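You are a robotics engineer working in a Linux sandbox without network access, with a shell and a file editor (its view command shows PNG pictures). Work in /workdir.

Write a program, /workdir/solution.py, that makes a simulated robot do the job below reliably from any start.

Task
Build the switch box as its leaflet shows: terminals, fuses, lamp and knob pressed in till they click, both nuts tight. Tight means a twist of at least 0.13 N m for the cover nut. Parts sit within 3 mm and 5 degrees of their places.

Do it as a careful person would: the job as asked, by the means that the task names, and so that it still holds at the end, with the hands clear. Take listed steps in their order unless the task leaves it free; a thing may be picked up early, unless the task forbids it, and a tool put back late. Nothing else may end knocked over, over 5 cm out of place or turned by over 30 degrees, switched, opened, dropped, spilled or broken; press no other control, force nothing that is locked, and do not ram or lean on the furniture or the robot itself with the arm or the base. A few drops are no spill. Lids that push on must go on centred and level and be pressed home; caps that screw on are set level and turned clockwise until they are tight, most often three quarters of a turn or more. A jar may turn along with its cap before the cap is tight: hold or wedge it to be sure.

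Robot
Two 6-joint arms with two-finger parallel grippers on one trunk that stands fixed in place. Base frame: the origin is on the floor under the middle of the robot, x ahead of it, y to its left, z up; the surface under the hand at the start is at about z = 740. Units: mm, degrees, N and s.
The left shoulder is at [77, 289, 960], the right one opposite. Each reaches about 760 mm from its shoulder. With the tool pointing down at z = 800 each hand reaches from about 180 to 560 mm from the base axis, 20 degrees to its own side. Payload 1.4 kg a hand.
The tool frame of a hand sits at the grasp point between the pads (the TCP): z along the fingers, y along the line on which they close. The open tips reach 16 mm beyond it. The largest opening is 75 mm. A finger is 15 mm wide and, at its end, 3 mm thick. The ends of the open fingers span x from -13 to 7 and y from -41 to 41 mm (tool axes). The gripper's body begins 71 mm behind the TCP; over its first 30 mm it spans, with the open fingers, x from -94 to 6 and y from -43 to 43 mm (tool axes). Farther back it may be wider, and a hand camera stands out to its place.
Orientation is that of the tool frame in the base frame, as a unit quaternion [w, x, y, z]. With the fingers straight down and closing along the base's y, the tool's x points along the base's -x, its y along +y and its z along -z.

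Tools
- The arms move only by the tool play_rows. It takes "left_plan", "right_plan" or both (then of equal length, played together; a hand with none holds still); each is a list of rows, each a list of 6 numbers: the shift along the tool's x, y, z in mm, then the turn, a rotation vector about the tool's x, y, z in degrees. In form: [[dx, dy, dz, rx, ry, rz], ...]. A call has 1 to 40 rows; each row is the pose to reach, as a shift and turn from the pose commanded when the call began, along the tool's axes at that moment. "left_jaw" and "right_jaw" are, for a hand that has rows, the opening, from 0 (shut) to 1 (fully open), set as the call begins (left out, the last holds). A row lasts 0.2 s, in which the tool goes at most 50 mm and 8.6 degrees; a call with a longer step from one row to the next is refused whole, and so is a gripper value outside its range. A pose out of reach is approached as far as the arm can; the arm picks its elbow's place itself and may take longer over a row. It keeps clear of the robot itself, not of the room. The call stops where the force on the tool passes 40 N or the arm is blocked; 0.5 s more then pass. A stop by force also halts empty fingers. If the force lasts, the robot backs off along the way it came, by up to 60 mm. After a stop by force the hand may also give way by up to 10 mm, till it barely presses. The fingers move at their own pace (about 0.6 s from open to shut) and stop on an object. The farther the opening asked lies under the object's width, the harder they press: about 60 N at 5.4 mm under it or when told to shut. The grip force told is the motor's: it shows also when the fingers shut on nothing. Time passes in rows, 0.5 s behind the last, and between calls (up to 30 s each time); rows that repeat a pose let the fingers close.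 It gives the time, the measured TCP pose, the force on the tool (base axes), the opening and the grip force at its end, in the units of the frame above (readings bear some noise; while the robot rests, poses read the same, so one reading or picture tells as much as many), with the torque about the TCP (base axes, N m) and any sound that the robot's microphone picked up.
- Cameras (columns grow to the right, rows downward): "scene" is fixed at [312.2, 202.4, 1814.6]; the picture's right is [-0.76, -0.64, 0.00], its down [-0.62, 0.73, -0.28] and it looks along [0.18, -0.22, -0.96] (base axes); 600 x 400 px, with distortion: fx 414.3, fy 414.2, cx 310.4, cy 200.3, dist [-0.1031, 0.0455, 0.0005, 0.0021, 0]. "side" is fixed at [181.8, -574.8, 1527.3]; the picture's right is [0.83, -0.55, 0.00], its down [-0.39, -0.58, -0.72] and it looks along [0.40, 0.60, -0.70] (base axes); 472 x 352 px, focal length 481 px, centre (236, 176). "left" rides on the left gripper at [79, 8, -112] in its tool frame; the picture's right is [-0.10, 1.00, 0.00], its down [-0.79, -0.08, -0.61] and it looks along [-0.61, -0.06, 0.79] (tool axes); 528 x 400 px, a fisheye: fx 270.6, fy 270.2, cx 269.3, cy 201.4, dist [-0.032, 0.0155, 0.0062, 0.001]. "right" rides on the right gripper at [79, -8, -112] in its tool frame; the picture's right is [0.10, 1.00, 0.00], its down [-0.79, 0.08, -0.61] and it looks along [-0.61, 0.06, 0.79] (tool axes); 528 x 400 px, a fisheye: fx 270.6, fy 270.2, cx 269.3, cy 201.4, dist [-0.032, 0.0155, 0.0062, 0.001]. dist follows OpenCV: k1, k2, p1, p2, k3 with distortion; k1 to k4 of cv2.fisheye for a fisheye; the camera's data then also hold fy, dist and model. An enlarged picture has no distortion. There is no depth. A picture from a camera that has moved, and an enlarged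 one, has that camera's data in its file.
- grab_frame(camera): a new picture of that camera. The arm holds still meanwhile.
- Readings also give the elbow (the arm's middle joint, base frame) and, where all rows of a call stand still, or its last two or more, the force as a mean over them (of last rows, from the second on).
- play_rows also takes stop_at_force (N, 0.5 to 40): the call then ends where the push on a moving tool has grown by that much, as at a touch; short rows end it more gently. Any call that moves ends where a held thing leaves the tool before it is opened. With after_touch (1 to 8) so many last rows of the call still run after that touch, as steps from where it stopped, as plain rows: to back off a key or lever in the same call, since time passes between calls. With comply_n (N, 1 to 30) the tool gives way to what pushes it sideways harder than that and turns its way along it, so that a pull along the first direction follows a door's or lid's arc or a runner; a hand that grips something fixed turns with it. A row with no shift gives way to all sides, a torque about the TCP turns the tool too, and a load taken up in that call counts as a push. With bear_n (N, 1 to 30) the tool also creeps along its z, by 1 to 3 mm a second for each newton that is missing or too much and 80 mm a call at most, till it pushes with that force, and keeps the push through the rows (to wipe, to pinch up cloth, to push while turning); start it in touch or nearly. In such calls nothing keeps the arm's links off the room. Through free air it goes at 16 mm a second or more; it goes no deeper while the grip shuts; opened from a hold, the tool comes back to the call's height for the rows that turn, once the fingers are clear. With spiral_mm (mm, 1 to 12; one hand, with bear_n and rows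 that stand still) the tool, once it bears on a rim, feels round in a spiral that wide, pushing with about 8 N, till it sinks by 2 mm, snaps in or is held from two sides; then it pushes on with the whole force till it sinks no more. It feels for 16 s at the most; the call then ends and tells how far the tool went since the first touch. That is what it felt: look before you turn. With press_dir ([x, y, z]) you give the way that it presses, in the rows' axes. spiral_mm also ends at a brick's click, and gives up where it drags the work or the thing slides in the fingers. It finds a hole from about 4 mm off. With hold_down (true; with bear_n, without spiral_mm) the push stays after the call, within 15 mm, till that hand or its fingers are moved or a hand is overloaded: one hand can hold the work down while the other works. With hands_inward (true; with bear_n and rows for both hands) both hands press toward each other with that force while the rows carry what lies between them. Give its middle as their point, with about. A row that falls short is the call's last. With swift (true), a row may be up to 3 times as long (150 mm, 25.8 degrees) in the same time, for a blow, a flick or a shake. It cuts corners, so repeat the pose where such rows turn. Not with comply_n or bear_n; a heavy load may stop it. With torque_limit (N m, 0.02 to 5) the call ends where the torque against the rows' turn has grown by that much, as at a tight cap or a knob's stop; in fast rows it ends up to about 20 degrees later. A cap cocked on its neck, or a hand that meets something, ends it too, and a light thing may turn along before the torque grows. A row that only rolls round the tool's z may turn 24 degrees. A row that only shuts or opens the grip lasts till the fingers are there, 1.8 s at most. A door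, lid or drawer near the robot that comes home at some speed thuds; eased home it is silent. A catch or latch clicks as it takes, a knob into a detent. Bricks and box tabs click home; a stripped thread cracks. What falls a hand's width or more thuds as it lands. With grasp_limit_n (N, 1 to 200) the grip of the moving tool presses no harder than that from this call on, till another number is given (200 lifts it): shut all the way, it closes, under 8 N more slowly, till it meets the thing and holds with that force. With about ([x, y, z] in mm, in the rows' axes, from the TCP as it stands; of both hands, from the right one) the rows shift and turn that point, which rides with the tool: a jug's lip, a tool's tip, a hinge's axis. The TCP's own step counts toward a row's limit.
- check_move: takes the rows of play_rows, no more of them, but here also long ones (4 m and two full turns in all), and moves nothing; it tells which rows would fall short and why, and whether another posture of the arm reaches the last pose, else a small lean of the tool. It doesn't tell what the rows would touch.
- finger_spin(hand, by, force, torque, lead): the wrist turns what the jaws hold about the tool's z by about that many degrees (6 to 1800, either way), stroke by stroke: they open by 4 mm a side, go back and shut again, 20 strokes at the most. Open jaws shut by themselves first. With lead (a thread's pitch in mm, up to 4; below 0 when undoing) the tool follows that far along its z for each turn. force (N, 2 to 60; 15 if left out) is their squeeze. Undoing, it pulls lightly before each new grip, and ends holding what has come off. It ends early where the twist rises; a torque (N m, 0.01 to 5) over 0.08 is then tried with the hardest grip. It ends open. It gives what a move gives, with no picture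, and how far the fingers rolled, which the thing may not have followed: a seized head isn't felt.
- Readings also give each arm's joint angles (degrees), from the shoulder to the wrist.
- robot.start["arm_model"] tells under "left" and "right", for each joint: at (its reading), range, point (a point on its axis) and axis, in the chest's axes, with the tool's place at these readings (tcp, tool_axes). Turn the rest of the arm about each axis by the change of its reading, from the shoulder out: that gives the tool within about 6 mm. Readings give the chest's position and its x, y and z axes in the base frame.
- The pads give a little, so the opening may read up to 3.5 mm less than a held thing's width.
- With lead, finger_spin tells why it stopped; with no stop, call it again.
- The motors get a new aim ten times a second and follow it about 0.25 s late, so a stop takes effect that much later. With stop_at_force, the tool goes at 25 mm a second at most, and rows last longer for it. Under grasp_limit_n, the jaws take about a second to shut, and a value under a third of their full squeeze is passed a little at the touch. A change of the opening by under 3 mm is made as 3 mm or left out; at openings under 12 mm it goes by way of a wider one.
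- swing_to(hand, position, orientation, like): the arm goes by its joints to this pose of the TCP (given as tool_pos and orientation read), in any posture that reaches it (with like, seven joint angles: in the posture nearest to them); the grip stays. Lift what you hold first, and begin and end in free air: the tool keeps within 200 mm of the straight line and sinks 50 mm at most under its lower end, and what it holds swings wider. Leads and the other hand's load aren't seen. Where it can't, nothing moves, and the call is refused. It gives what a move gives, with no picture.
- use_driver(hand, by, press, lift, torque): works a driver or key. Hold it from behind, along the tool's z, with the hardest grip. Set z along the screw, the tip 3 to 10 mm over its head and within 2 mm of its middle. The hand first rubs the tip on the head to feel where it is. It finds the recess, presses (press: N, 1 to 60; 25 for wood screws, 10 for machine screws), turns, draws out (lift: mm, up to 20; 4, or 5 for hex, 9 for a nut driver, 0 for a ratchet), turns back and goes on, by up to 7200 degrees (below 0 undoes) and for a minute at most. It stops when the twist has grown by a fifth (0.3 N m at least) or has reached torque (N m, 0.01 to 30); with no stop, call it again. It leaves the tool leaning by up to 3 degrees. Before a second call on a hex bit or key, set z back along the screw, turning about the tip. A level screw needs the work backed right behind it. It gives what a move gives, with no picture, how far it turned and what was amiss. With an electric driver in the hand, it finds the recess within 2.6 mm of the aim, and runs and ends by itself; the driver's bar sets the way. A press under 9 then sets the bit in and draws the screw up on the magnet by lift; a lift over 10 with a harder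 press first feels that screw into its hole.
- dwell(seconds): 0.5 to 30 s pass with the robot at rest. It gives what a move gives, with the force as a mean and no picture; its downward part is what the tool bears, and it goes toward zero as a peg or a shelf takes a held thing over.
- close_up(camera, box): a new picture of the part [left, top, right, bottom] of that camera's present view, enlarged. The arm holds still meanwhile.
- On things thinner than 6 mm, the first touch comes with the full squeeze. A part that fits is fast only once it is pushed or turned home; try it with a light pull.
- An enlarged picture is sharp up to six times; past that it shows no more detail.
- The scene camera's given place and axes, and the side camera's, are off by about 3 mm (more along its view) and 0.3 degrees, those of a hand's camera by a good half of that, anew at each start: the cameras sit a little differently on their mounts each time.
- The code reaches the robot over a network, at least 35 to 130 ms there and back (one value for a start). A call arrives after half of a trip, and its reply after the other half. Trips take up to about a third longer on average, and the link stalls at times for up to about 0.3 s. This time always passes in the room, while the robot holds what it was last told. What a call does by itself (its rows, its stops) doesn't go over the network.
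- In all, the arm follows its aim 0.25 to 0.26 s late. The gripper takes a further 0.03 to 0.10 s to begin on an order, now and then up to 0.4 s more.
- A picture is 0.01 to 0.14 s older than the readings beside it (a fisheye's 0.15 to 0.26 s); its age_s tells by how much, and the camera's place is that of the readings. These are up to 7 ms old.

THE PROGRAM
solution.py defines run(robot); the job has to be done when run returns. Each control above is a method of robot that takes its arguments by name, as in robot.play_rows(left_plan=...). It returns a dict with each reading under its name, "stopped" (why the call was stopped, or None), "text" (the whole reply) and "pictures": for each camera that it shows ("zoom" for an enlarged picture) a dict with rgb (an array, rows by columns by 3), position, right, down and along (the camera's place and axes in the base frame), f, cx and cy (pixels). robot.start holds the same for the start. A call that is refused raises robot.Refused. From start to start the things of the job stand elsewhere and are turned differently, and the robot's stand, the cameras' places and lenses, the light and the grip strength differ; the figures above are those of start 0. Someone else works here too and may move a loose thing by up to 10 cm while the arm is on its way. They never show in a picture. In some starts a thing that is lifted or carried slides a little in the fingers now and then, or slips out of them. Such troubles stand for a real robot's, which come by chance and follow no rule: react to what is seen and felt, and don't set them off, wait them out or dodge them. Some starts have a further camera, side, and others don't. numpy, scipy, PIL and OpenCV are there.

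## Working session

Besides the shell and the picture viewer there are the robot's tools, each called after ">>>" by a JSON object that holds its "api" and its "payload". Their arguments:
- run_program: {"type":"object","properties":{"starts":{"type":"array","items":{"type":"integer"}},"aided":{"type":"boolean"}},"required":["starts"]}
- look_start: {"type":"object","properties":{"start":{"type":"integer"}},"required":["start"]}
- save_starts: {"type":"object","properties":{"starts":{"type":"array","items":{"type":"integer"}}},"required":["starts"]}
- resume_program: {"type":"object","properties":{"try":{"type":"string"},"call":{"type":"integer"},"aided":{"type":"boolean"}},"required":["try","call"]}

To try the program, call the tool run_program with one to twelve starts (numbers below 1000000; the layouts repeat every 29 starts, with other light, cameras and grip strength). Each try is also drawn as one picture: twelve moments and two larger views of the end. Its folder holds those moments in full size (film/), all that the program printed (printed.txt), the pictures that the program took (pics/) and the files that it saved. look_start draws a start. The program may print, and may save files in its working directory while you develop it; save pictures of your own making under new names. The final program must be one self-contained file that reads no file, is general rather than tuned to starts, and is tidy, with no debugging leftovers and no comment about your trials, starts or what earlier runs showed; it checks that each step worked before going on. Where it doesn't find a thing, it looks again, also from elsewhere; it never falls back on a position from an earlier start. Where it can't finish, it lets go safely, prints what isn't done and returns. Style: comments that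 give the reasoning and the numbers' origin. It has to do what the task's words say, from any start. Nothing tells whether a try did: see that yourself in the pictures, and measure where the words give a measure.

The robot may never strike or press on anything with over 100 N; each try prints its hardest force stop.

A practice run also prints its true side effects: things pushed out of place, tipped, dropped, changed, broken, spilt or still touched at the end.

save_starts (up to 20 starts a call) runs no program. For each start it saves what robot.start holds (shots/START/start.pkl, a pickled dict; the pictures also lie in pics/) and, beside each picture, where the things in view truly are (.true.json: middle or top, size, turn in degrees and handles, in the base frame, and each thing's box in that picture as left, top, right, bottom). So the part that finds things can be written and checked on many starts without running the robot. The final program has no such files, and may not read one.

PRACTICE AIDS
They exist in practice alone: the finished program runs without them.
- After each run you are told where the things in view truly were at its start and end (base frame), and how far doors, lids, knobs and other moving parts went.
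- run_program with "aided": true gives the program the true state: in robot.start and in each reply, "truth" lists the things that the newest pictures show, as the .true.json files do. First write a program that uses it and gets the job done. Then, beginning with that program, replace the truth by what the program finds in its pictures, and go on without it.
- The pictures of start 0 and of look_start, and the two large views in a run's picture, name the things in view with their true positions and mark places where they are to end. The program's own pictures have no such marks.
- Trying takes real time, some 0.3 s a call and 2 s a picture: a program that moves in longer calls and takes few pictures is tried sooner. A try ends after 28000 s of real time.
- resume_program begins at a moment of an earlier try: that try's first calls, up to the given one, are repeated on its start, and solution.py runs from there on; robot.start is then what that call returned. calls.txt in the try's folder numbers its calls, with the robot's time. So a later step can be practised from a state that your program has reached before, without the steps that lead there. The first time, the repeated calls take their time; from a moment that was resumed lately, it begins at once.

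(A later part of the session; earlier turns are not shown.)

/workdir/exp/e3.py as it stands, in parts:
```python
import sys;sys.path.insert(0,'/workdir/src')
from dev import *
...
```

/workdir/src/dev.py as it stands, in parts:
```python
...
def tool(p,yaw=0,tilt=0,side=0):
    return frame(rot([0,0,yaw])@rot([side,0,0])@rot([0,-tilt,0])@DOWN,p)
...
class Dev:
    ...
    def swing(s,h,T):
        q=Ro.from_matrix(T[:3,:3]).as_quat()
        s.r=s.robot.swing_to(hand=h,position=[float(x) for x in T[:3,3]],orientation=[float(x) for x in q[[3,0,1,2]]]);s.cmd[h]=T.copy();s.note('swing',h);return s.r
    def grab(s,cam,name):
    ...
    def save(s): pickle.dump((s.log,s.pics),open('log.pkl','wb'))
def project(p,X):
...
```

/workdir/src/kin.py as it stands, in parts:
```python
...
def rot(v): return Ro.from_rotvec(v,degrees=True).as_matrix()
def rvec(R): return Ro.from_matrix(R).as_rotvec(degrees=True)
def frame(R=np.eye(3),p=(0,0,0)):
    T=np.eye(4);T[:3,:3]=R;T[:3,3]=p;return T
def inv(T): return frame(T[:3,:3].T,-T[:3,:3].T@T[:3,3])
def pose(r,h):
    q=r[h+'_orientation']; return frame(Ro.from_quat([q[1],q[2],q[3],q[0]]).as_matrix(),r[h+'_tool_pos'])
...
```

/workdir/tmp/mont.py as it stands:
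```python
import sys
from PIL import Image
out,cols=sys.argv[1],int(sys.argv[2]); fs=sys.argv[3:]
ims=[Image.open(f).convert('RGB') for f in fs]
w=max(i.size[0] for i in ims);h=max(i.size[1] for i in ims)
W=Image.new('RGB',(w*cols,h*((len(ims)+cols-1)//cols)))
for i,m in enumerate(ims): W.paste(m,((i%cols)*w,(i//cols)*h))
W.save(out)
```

View /workdir/tmp/m.png

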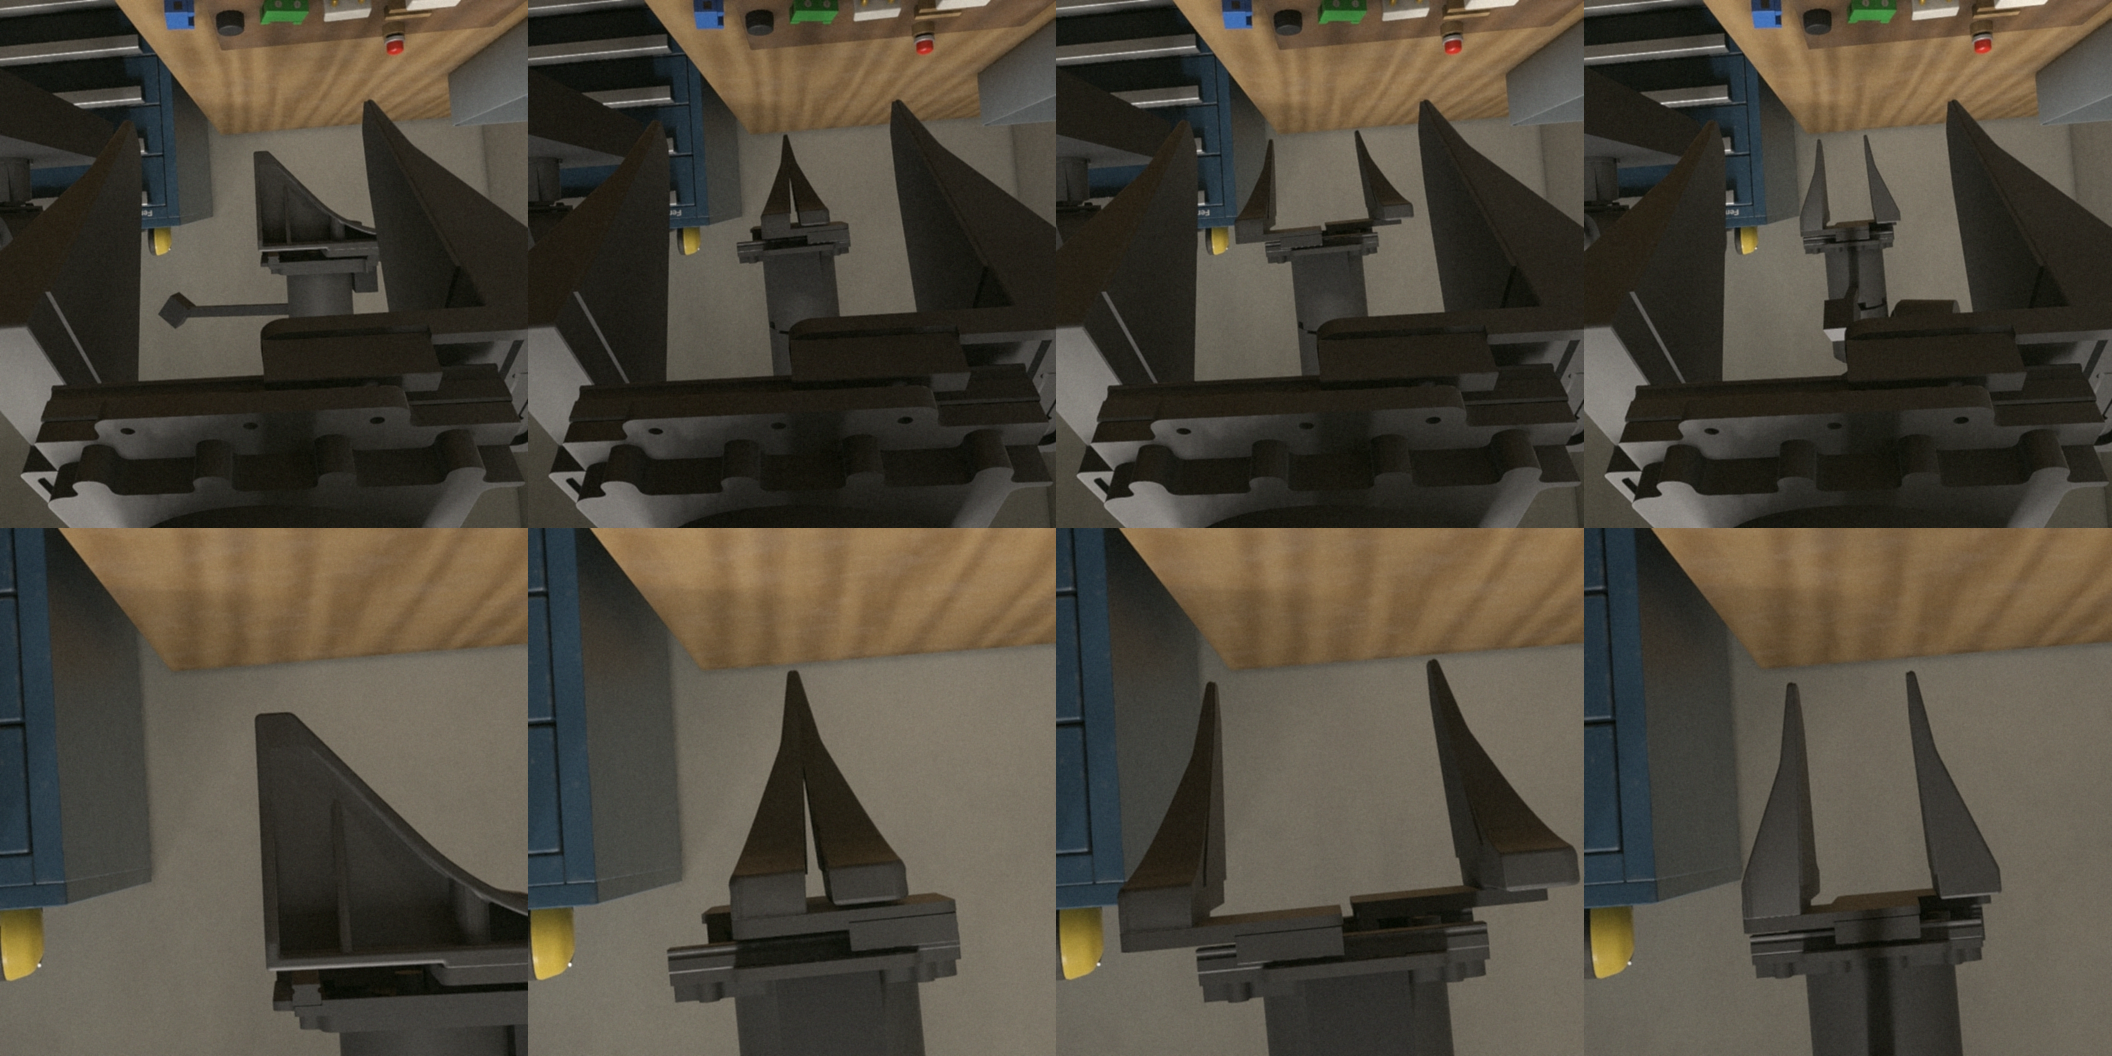

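```bash
cd /workdir; cat > tmp/a2.py <<'E'
import sys,pickle;sys.path.insert(0,'src')
from dev import *
import cv2
log,pics=pickle.load(open('runs/007_start4/log.pkl','rb'))
P={p['name']:p for p in pics}
out=[]
for nm,ax,off in(('g1_b',0,-10),('g2_b',1,0),('g1_a',0,0)):
    p=P[nm];T=pose(p['r'],'right')
    s=5 if nm[-1]=='b' else 3
    u,v=np.meshgrid(np.arange(600)/s-300/s,np.arange(700)/s-45)
    X=np.zeros(u.shape+(3,));X[...,ax]=u-(30 if nm=='g1_b' else -30 if nm=='g1_a' else 0);X[...,2]=-v
    m=project(p,X@T[:3,:3].T+T[:3,3]).astype(np.float32)
    im=cv2.remap(p['rgb'],m[...,0],m[...,1],cv2.INTER_CUBIC);im=np.clip(im*1.8,0,255).astype(np.uint8)
    for k in range(0,700,10*s): im[k,::3]=(255,0,0)
    for k in range(0,600,10*s): im[::3,k]=(255,0,0)
    out.append(im)
Image.fromarray(np.hstack(out)).save('tmp/m.png')
E
python3 tmp/a2.py
```

```text
(no output)
```

View /workdir/tmp/m.png

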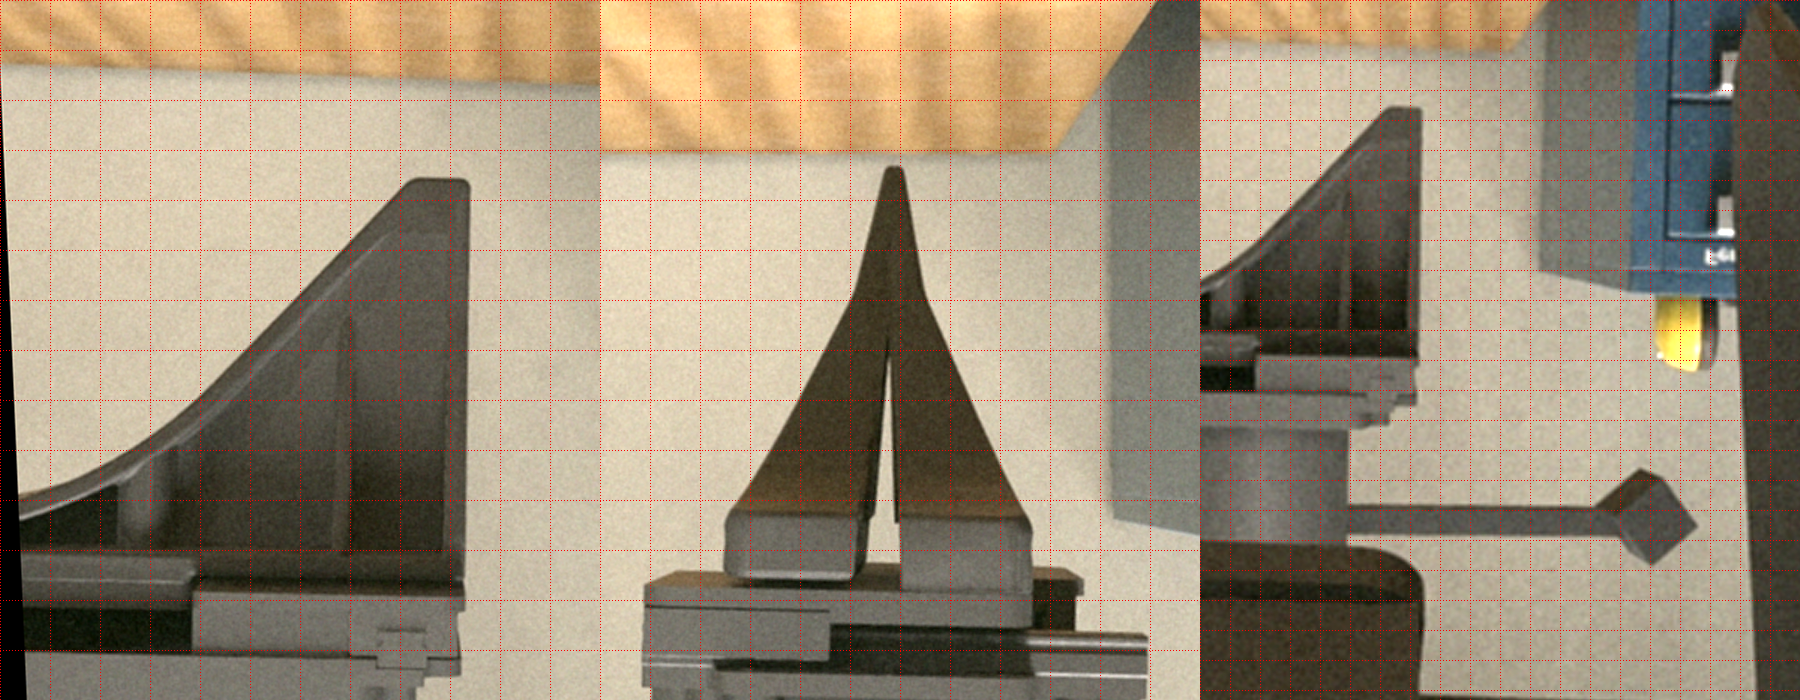

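```bash
cd /workdir
cat > src/shape.py <<'E'
import numpy as np
from scipy.spatial import ConvexHull
from kin import *


def apply(T, points):
    return np.asarray(points, float) @ T[:3, :3].T + T[:3, 3]


def unit(v):
    v = np.asarray(v, float)
    return v / np.maximum(np.linalg.norm(v, axis=-1, keepdims=True), 1e-9)


def rectangle(x0, x1, y0, y1, cut=0.0):
    """Outline of a rectangle, its corners cut off by `cut`."""
    if not cut:
        return [(x0, y0), (x1, y0), (x1, y1), (x0, y1)]
    return [(x0 + cut, y0), (x1 - cut, y0), (x1, y0 + cut), (x1, y1 - cut),
            (x1 - cut, y1), (x0 + cut, y1), (x0, y1 - cut), (x0, y0 + cut)]


class Shape:
    """A thing as convex solids (to hide and to collide) and as edges (to be found in pictures)."""

    def __init__(self, step):
        self.step = step
        self.hulls, self.rods = [], []
        self.points, self.tangents = np.zeros((0, 3)), np.zeros((0, 3))

    def line(self, *corners):
        for a, b in zip(np.array(corners[:-1], float), np.array(corners[1:], float)):
            n = int(np.linalg.norm(b - a) / self.step + 0.377)
            self._edge(a + np.outer((np.arange(n) + 0.5) / max(n, 1), b - a), np.tile(unit(b - a), (n, 1)))

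    def _edge(self, points, tangents):
        self.points = np.vstack([self.points, points])
        self.tangents = np.vstack([self.tangents, tangents])

    def circle(self, x, y, z, r):
        a = np.linspace(0, 2 * np.pi, max(12, int(2 * np.pi * r / self.step)), endpoint=False)
        self._edge(np.c_[x + r * np.cos(a), y + r * np.sin(a), z + 0 * a], np.c_[-np.sin(a), np.cos(a), 0 * a])

    def prism(self, outline, axis, low, high, edges='lhs'):
        """A convex outline drawn out along an axis; edges at its low end, high end and sides."""
        ends = [np.insert(np.array(outline, float), axis, v, axis=1) for v in (low, high)]
        self.hulls.append(np.vstack(ends))
        for key, ring in zip('lh', ends):
            if key in edges:
                self.line(*ring, ring[0])
        if 's' in edges:
            for a, b in zip(*ends):
                self.line(a, b)

    def block(self, x0, x1, y0, y1, z0, z1, edges='lhs', cut=0.0):
        self.prism(rectangle(x0, x1, y0, y1, cut), 2, z0, z1, edges)

    def rod(self, x, y, r, z0, z1, edges='lhs'):
        a = np.arange(12) * np.pi / 6
        self.prism(np.c_[x + r * np.cos(a), y + r * np.sin(a)], 2, z0, z1, '')
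        for key, z in zip('lh', (z0, z1)):
            if key in edges:
                self.circle(x, y, z, r)
        if 's' in edges:
            self.rods.append((x, y, r, z0, z1))

    def done(self):
        faces = [np.unique(ConvexHull(h).equations.round(5), axis=0) for h in self.hulls]
        most = max(len(f) for f in faces)
        self.planes = np.array([np.vstack([f] + [f[:1]] * (most - len(f))) for f in faces], np.float32)
        self.corners = np.vstack(self.hulls)
        return self

    def edges(self, eye):
        """Points and tangents of all edges, with the outlines of round parts as seen from `eye`."""
        points, tangents = [self.points], [self.tangents]
        for x, y, r, z0, z1 in self.rods:
            n = max(2, int((z1 - z0) / self.step + 0.377))
            z = z0 + (np.arange(n) + 0.5) / n * (z1 - z0)
            toward = np.arctan2(eye[1] - y, eye[0] - x)
            aside = np.arccos(min(1.0, r / max(np.hypot(eye[0] - x, eye[1] - y), 1e-6)))
            for a in (toward - aside, toward + aside):
                points.append(np.c_[x + r * np.cos(a) + 0 * z, y + r * np.sin(a) + 0 * z, z])
                tangents.append(np.tile([0, 0, 1.0], (n, 1)))
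        return np.vstack(points), np.vstack(tangents)

    def hides(self, points, eye, grow=-0.12):
        """Which points the solids, grown by `grow`, hide from `eye`."""
        normal, offset = self.planes[..., :3], self.planes[..., 3] - np.float32(grow)
        start = (normal @ eye.astype(np.float32) + offset)[..., None]
        rate = normal @ (points - eye).astype(np.float32).T
        t = -start / np.where(np.abs(rate) < 1e-6, np.float32(1e-6), rate)
        enter = np.where(rate <= -1e-6, t, 0).max(axis=1)
        leave = np.where(rate > -1e-6, t, 1).min(axis=1)
        return (enter < np.minimum(leave, 1)).any(axis=0)

    def distance(self, points):
        """Each point's distance from the nearest solid (below 0 inside; too small near corners)."""
        return (self.planes[..., :3] @ np.asarray(points, np.float32).T + self.planes[..., 3:]).max(axis=1).min(axis=0)
E
cat > src/vis.py <<'E'
import cv2
from shape import *


def camera_frame(picture):
    axes = np.array([picture['right'], picture['down'], picture['along']], float).T
    return frame(Ro.from_matrix(axes).as_matrix(), picture['position'])


class View:
    """An enlarged (so undistorted) picture with its camera's place."""

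    def __init__(self, picture):
        self.rgb = picture['rgb']
        self.f, self.centre = picture['f'], np.array([picture['cx'], picture['cy']]) - 0.5
        self.T = camera_frame(picture)
        self.size = np.array(self.rgb.shape[1::-1])
        # The logarithm makes an edge count alike in light and shade.
        self.tone = np.log(cv2.GaussianBlur(self.rgb.astype(np.float32), (0, 0), 0.8) + 25)
        self.covers = []

    def pixels(self, points):
        """Pixels of points that are given in the camera's frame."""
        return points[..., :2] / np.maximum(points[..., 2:], 1) * self.f + self.centre

    def project(self, points):
        return self.pixels(apply(inv(self.T), points))

    def inside(self, uv, rim=3):
        return ((uv >= rim) & (uv <= self.size - 1 - rim)).all(axis=-1)

    def visible(self, shape, T, covers=None):
        """Indices, points and tangents (shape's frame) of the edges that can be seen with the shape at T."""
        eye = apply(inv(T), self.T[:3, 3])
        points, tangents = shape.edges(eye)
        end_on = np.abs((unit(points - eye) * tangents).sum(axis=1)) > 0.97
        keep = np.flatnonzero(self.inside(self.project(apply(T, points))) & ~end_on)
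        keep = keep[~shape.hides(points[keep], eye)]
        for other, place, grow in self.covers if covers is None else covers:
            into = inv(place) @ T
            keep = keep[~other.hides(apply(into, points[keep]), apply(into, eye), grow)]
        return keep, points[keep], tangents[keep]

    def normals(self, points, tangents):
        """Pixels of edge points (camera's frame) and the edges' normals in the picture."""
        uv = self.pixels(points)
        along = unit(self.pixels(points + 0.2 * tangents) - uv)
        return uv, np.c_[-along[:, 1], along[:, 0]]

    def crossings(self, uv, normal, reach):
        """Edges met within `reach` pixels along each normal: their offsets and their weights (0 to 1)."""
        steps = np.arange(-reach - 2, reach + 3)
        along = np.c_[normal[:, 1], -normal[:, 0]]
        profile = 0
        for side in (-2, 0, 2):
            at = (uv[:, None] + side * along[:, None] + steps[:, None] * normal[:, None]).astype(np.float32)
            profile = profile + cv2.remap(self.tone, at[..., 0], at[..., 1], cv2.INTER_LINEAR, borderMode=cv2.BORDER_REPLICATE) / 3
        slope = np.linalg.norm(profile[:, 2:] - profile[:, :-2], axis=2)
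        before, here, after = slope[:, :-2], slope[:, 1:-1], slope[:, 2:]
        peak = (here > before) & (here >= after)
        offset = steps[2:-2] + np.where(peak, 0.5 * (before - after) / np.minimum(before - 2 * here + after, -1e-6), 0)
        return offset, peak * here ** 3 / (here ** 3 + 0.08 ** 3)


def twist(v):
    """A small move from a shift (mm) and a turn (degrees)."""
    return frame(rot(v[3:]), v[:3])


def untwist(T):
    return np.r_[T[:3, 3], rvec(T[:3, :3])]


def edge_terms(view, points, tangents, C, blur):
    """Each edge point's miss in pixels, its weight and its derivative by a twist in the shape's frame.

    C is the shape's pose in the camera's frame; edges found farther off than about `blur` count little."""
    seen = apply(C, points)
    uv, normal = view.normals(seen, tangents @ C[:3, :3].T)
    offset, weight = view.crossings(uv, normal, int(2.5 * blur) + 1)
    weight = weight * np.exp(-0.5 * (offset / blur) ** 2)
    total = weight.sum(axis=1)
    miss = (weight * offset).sum(axis=1) / (total + 1e-6)
    slope = np.c_[normal, -(normal * seen[:, :2]).sum(axis=1) / seen[:, 2]] * view.f / seen[:, 2:] @ C[:3, :3]
    return miss, weight.max(axis=1), np.c_[slope, np.radians(np.cross(points, slope))]


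def fit(views, shape, T, spread, blurs=(6, 4, 2.5, 1.5, 1.2), prior=None):
    """Moves the shape from T till its edges lie on those of the pictures.

    `spread` is the covariance (or six deviations) of the twist, in the shape's frame, by which it may
    differ from `prior`. Gives the pose, the share of its edges that were found, and their information."""
    prior = T if prior is None else prior
    spread = np.asarray(spread, float)
    stiff = np.linalg.inv(spread) if spread.ndim == 2 else np.diag(spread ** -2.0)
    found, information = np.zeros(1), np.zeros((6, 6))
    for blur in blurs:
        seen = [(v, *v.visible(shape, T)[1:]) for v in views]
        seen = [s for s in seen if len(s[1]) > 3]
        if not seen:
            return T, 0.0, np.zeros((6, 6))
        for _ in range(3):
            terms = [edge_terms(v, p, t, inv(v.T) @ T, blur) for v, p, t in seen]
            miss, found, slope = (np.concatenate(x) for x in zip(*terms))
            # Neighbouring points err alike, so each counts as a measure to 2 blurs only.
            weighted = slope * found[:, None] / (2 * blur) ** 2
            information = weighted.T @ slope
            T = T @ twist(np.linalg.solve(information + stiff, weighted.T @ miss - stiff @ untwist(inv(prior) @ T)))
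    return T, float(found.mean()), information


def search(view, shape, T, reach, turns=(0,), count=3):
    """Poses of the shape whose edges suit the picture best, with the camera turned up to `reach` pixels aside."""
    small = cv2.resize(view.tone, None, fx=0.5, fy=0.5, interpolation=cv2.INTER_AREA)
    gx, gy = (cv2.Sobel(small, cv2.CV_32F, *d, scale=0.25) for d in ((1, 0), (0, 1)))
    whole = np.sqrt((gx ** 2 + gy ** 2).sum(axis=2))
    n = int(reach / 2)
    maps = []
    for a in np.arange(12) * np.pi / 12:
        across = np.linalg.norm(gx * np.cos(a) + gy * np.sin(a), axis=2)
        m = (across / (whole + 1e-6)) ** 8 * whole ** 2 / (whole ** 2 + 0.15 ** 2)
        maps.append(np.pad(cv2.GaussianBlur(m.astype(np.float32), (0, 0), 1.2), n))
    _, points, tangents = view.visible(shape, T)
    if len(points) < 4:
        return [T]
    some = slice(None, None, 1 + len(points) // 300)
    middle = apply(inv(view.T) @ T, points.mean(axis=0))
    results = []
    for turn in turns:
        C = frame(rot(unit(middle) * turn)) @ inv(view.T) @ T
        uv, normal = view.normals(apply(C, points[some]), tangents[some] @ C[:3, :3].T)
        kind = np.round(np.arctan2(normal[:, 1], normal[:, 0]) * 12 / np.pi).astype(int) % 12
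        score = np.zeros((2 * n + 1, 2 * n + 1), np.float32)
        for (u, v), k in zip((uv[view.inside(uv)] / 2).astype(int), kind[view.inside(uv)]):
            score += maps[k][v:v + 2 * n + 1, u:u + 2 * n + 1]
        for v, u in np.argwhere((score == cv2.dilate(score, np.ones((5, 5)))) & (score > 0.7 * score.max())):
            aim = np.r_[(view.pixels(middle) + 2 * np.array([u - n, v - n]) - view.centre) / view.f, 1]
            swing = np.degrees(np.cross(unit(middle), unit(aim)))
            results.append((score[v, u], view.T @ frame(rot(swing)) @ C))
    results.sort(key=lambda r: -r[0])
    return [r[1] for r in results[:count]] or [T]
E
cat > src/draw.py <<'E'
from vis import *
from PIL import Image
def draw(view,items,scale=1,gain=1.0):
    im=np.clip(cv2.resize(view.rgb,None,fx=scale,fy=scale,interpolation=cv2.INTER_CUBIC)*gain,0,255).astype(np.uint8)
    for it in items:
        sh,T=it[:2];col=it[2] if len(it)>2 else (255,0,255)
        _,p,t=view.visible(sh,T)
        for u,v in (view.project(apply(T,p))+.5)*scale-.5:
            cv2.circle(im,(int(u*16),int(v*16)),12,col,-1,cv2.LINE_AA,4)
    return im
def sheet(ims,cols,name='/workdir/tmp/m.png'):
    h=max(i.shape[0] for i in ims);w=max(i.shape[1] for i in ims)
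    W=np.zeros((h*((len(ims)+cols-1)//cols),w*cols,3),np.uint8)
    for i,m in enumerate(ims): W[(i//cols)*h:(i//cols)*h+m.shape[0],(i%cols)*w:(i%cols)*w+m.shape[1]]=m
    Image.fromarray(W).save(name)
E
cat > tmp/a3.py <<'E'
import sys,pickle,json;sys.path.insert(0,'src')
from draw import *
p=json.load(open('runs/003_start4/pics/007_zoom.json'));p['rgb']=np.array(Image.open('runs/003_start4/box.png'))
v=View(p)
def bp(uv,z):
    d=v.T[:3,:3]@np.r_[(np.array(uv)-[0,800]-v.centre)/v.f,1];return v.T[:3,3]+d*(z-v.T[2,3])/d[2]
for z in (790,797,804):
    c=np.array([bp(u,z) for u in[(89,863),(499,881),(491,1141),(75,1122)]]);print(z,c.mean(0),c[:,:2]-c.mean(0)[:2])
o=np.array([bp(u,797) for u in[(89,863),(499,881),(491,1141),(75,1122)]]).mean(0)-[0,0,45]
for n,u,z in[('stud',(116,986),58),('stud',(465,1001),58),('shaft',(194,1073),58),('h',(325,953),18),('h',(323,1005),18),('h',(391,956),18),('h',(389,1008),18),('hold',(301,929),18),('hold',(346,1031),18),('rail',(154,952),10),('rail',(279,1006),10),('div',(160,975),14),('div',(197,975),14),('div',(236,975),14),('div',(273,975),14),('notch',(84,1043),45),('notch',(80,1085),45),('sw',(166,1078),35)]:
    print(n,bp(u,752+z)-o)
E
python3 tmp/a3.py | tr -d '\n' | sed 's/  */ /g'; cd runs/007_start4;python3 ../../tmp/mont.py ../../tmp/m.png 3 cov0_z.png cov2_z.png cov3_z.png
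```

```text
790 [521.46 71.75 790. ] [[ 58.94 91.08] [ 58.11 -91.56] [-59.03 -90.94] [-58.01 91.42]]797 [519.92 71.85 797. ] [[ 58.51 90.42] [ 57.69 -90.9 ] [-58.61 -90.28] [-57.59 90.76]]804 [518.38 71.96 804. ] [[ 58.09 89.77] [ 57.27 -90.24] [-58.18 -89.62] [-57.17 90.1 ]]stud [ 0.6 75. 58. ]stud [ 0.1 -76.1 58. ]shaft [-36.25 39.62 58. ]h [ 28.6 -16.09 18. ]h [ 4.6 -16.04 18. ]h [ 28.42 -45.94 18. ]h [ 4.42 -45.79 18. ]hold [39.27 -4.85 18. ]hold [ -6.91 -26.8 18. ]rail [27.85 61.53 10. ]rail [ 5.07 3.67 10. ]div [16.34 58.14 14. ]div [17.02 41.38 14. ]div [17.73 23.72 14. ]div [18.41 6.97 14. ]notch [-22.49 88.59 45. ]notch [-41.18 89.4 45. ]sw [-34.74 52.47 35. ]
```

View /workdir/tmp/m.png

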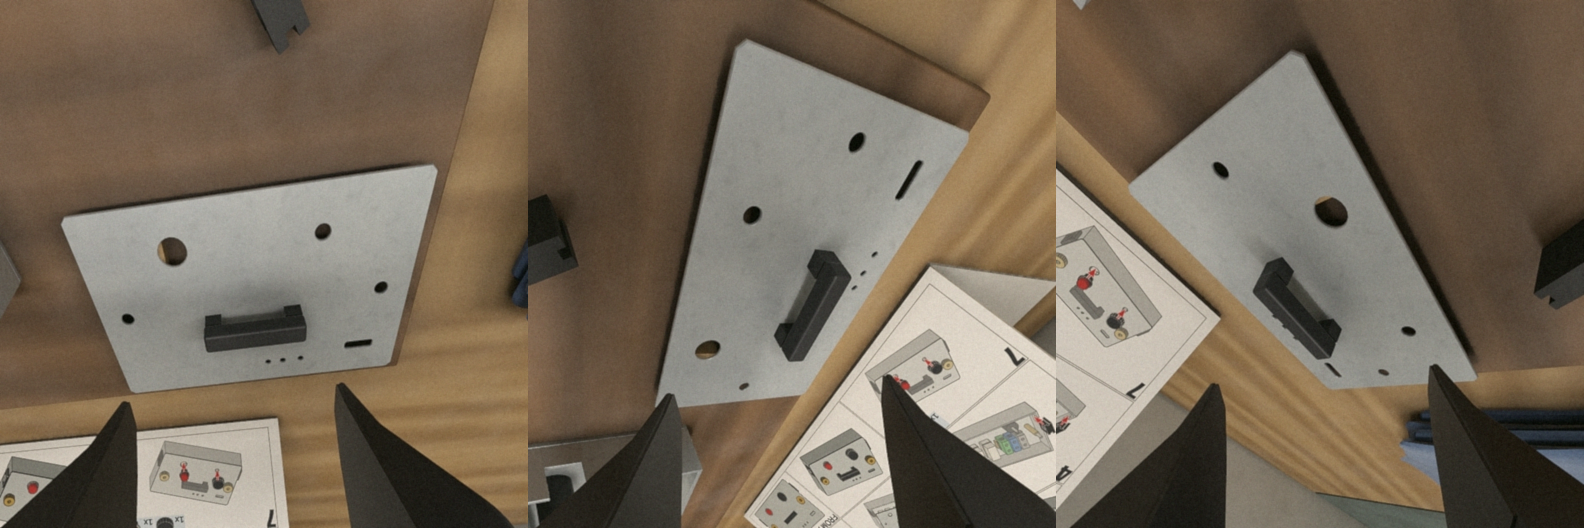

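```bash
cd /workdir; cat > tmp/fitlib.py <<'E'
import sys,pickle,json;sys.path.insert(0,'/workdir/src')
from draw import *
def bundle(build,par,groups,free,blurs=(4,3,2,1.5,1.2,1.2),sig=3.):
    """groups: list of [views,T]; optimises poses and the free parameters"""
    p0=dict(par);par=dict(par)
    for blur in blurs:
      for it in range(2):
        sh=build(par);n=len(free);N=n+6*len(groups);H=np.zeros((N,N));b=np.zeros(N);fs=[]
        shs=[build(dict(par,**{k:par[k]+1e-3})) for k in free]
        for g,(views,T) in enumerate(groups):
            for v in views:
                keep,p,t=v.visible(sh,T)
                if len(p)<4: continue
                miss,w,S=edge_terms(v,p,t,inv(v.T)@T,blur);eye=apply(inv(T),v.T[:3,3])
                J=np.zeros((len(p),N));J[:,n+6*g:n+6*g+6]=S;n0=len(sh.edges(eye)[0])
                for i,s2 in enumerate(shs):
                    e=s2.edges(eye)[0]
                    if len(e)==n0: J[:,i]=((e[keep]-p)/1e-3*S[:,:3]).sum(1)
                H+=(J*w[:,None]).T@J/blur**2;b+=(J*w[:,None]).T@miss/blur**2;fs.append(w.mean())
        H[range(n),range(n)]+=1/sig**2;b[:n]+=np.array([p0[k]-par[k] for k in free])/sig**2
        H[range(n,N),range(n,N)]+=1e-2
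        d=np.linalg.solve(H,b)
        for i,k in enumerate(free): par[k]+=d[i]
        for g in range(len(groups)): groups[g][1]=groups[g][1]@twist(d[n+6*g:n+6*g+6])
    sd=np.sqrt(np.diag(np.linalg.inv(H)))
    print(' '.join(f'{k}={par[k]:.2f}({sd[i]:.2f})' for i,k in enumerate(free)),'found',np.round(fs,2))
    return par
def fingers(w):
    s=Shape(3)
    for m in(1,-1):
        s.hulls.append(np.array([(x,m*(w/2+y),z) for x,z,t in[(6.5,16,2),(-5.5,16,2),(6.5,-10,7),(-30,-10,7)] for y in(0,t)]))
        s.hulls.append(np.array([(x,m*(w/2+y),z) for x,z,t in[(6.5,-10,7),(-30,-10,7),(6.5,-66,27),(-85,-66,27)] for y in(0,t)]))
    s.block(-94,6.5,-45,45,-100,-66,'')
    return s.done()
def hv(p):
    v=View(p)
    if p['cam'] in SIDE: v.covers=[(fingers(p['r'][p['cam']+'_gripper_width']),pose(p['r'],p['cam']),2.5)]
    return v
E
cat > tmp/fitbox.py <<'E'
from fitlib import *
from types import SimpleNamespace as NS
def build(par):
    p=NS(**par);s=Shape(2.0)
    X,Y,H,w=p.X,p.Y,p.H,p.w
    for m in(1,-1):
        s.block(m*X,m*(X-w),-Y,Y,0,H,'')
        s.line((m*X,-Y,H),(m*X,Y,H));s.line((m*(X-w),-Y+w,H),(m*(X-w),Y-w,H));s.line((m*(X-w),-Y+w,p.F),(m*(X-w),Y-w,p.F))
        s.line((-X+w,m*(Y-w),p.F),(X-w,m*(Y-w),p.F))
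        for o,n,l in((-X,p.nx-p.nw,p.nx-p.nw-p.lw),(X,p.nx+p.nw,p.nx+p.nw+p.lw)):
            s.prism([(o,0),(n,0),(n,H-p.lh),(l,H),(o,H)],1,m*Y,m*(Y-w),'')
            for y,oo in((m*Y,o),(m*(Y-w),o-np.sign(o)*w)):
                s.line((oo,y,H),(l,y,H),(n,y,H-p.lh),(n,y,p.nz),(p.nx,y,p.nz))
            s.line((o,m*Y,p.F),(o,m*Y,H))
        s.block(p.nx-p.nw,p.nx+p.nw,m*Y,m*(Y-w),0,p.nz,'')
        s.rod(p.sx,m*p.sy,p.pr,p.F,p.ph);s.rod(p.sx,m*p.sy,p.sr,p.ph,p.sh-1,'s');s.circle(p.sx,m*p.sy,p.sh,p.st)
    s.block(-p.BX,p.BX,-p.BY,p.BY,0,p.F,'h')
    s.rod(p.kx,p.ky,p.kr,p.F,p.kh);s.rod(p.kx,p.ky,p.ar,p.kh,p.ah-1,'s');s.circle(p.kx,p.ky,p.ah,p.at)
    for y in(p.f1,p.f2):
        s.block(p.fx-p.fl,p.fx+p.fl,y-p.fw,y+p.fw,p.F,p.fh,'lh',2.)
        for m in(1,-1): s.circle(p.fx+m*p.hp,y,p.fh,p.hr)
    s.block(p.rx-p.rw,p.rx+p.rw,p.r0,p.r1,p.rb,p.rh,'h')
    for i in range(4):
        y=p.d0+i*p.dp
        s.prism([(y-p.dt,p.rh),(y+p.dt,p.rh),(y+p.dt,p.dh-2),(y,p.dh),(y-p.dt,p.dh-2)],0,p.rx-p.dw,p.rx+p.dw,'')
        s.line((p.rx-p.dw,y,p.dh),(p.rx+p.dw,y,p.dh))
        for m in(1,-1):
            s.line((p.rx-p.dw,y+m*p.dt,p.rh),(p.rx+p.dw,y+m*p.dt,p.rh))
            for k in(1,-1): s.line((p.rx+k*p.dw,y+m*p.dt,p.rh),(p.rx+k*p.dw,y+m*p.dt,p.dh-2))
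    return s.done()
par=dict(X=58,Y=90.5,H=42,w=3,F=3,BX=59,BY=91.5,nx=-32,nw=9,lw=1.5,lh=4,nz=22,sx=0,sy=76,pr=5,ph=42,sr=3,sh=58,st=2,kx=-36,ky=40,kr=13,kh=33,ar=3,ah=56,at=2,f1=-16,f2=-46,fx=16,fl=23,fw=11,fh=18,hp=12,hr=3.8,rx=16,rw=11.5,r0=3.5,r1=61.5,rb=3,rh=10,d0=7,dp=17,dt=.8,dh=18,dw=11)
if __name__=='__main__':
    import os
    if os.path.exists('tmp/boxpar.json'): par.update(json.load(open('tmp/boxpar.json')))
    for a in sys.argv[1:]: k,v=a.split('=');par[k]=float(v)
    log,pics=pickle.load(open('runs/006_start4/log.pkl','rb'));P={p['name']:p for p in pics}
    sh=build(par);G=[];B=frame(p=[521,70,752])
    for i in range(6):
        vs=[hv(P[f'box{i}_{j}']) for j in(0,1)]
        c=[fit(vs,sh,T,[10,10,10,5,5,5],(10,7,5,3)) for v in vs for T in search(v,sh,B,80,(-4,-2,0,2,4))]
        T=max(c,key=lambda c:c[1])[0];G.append([vs,T])
    par=bundle(build,par,G,[k for k in par if k not in('sx','sy','F')],(5,4,3,2,1.5,1.2))
    json.dump(par,open('tmp/boxpar.json','w'))
    sh=build(par)
    for vs,T in G: print(untwist(inv(pose(P['box0_0']['r'],'left'))@np.eye(4))[:0],untwist(inv(B)@T))
    sheet([draw(G[i][0][j],[(sh,G[i][1])],1.5) for i,j in((0,0),(3,1),(5,0),(5,1))],2)
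E
time python3 tmp/fitbox.py
```

```text
X=58.85(0.03) Y=91.47(0.02) H=40.61(0.03) w=2.91(0.01) BX=59.25(0.03) BY=91.90(0.03) nx=-29.97(0.03) nw=11.06(0.03) lw=0.14(0.13) lh=3.73(2.65) nz=18.63(0.06) pr=4.83(0.01) ph=40.54(0.07) sr=2.95(0.03) sh=56.65(0.06) st=2.10(0.04) kx=-35.81(0.03) ky=40.06(0.03) kr=12.72(0.02) kh=34.51(0.06) ar=3.06(0.03) ah=53.89(0.08) at=1.81(0.04) f1=-16.10(0.02) f2=-46.02(0.03) fx=15.95(0.02) fl=22.83(0.02) fw=10.90(0.02) fh=16.20(0.03) hp=11.98(0.03) hr=3.34(0.02) rx=16.03(0.02) rw=10.72(0.02) r0=3.83(0.06) r1=61.28(0.06) rb=3.00(3.00) rh=9.58(0.04) d0=7.39(0.02) dp=17.04(0.01) dt=0.73(0.02) dh=17.46(0.05) dw=10.91(0.03) found [0.61 0.69 0.87 0.88 0.85 0.87 0.71 0.77 0.83 0.81 0.77 0.79]
[] [ 0.37 -2.04  2.17 -2.44 -0.55  1.83]
[] [-0.16 -1.14  1.13 -1.7  -0.07  1.61]
[] [ 1.17 -2.56  2.97 -1.76 -0.2   1.15]
[] [ 1.45 -0.37  3.04 -1.82  0.58  1.25]
[] [ 0.4  -5.68  3.12 -2.1  -0.6   1.56]
[] [ 0.43 -5.46  1.48 -1.94 -0.8   1.47]
real	0m12.681s
user	0m15.992s
sys	0m0.327s
```

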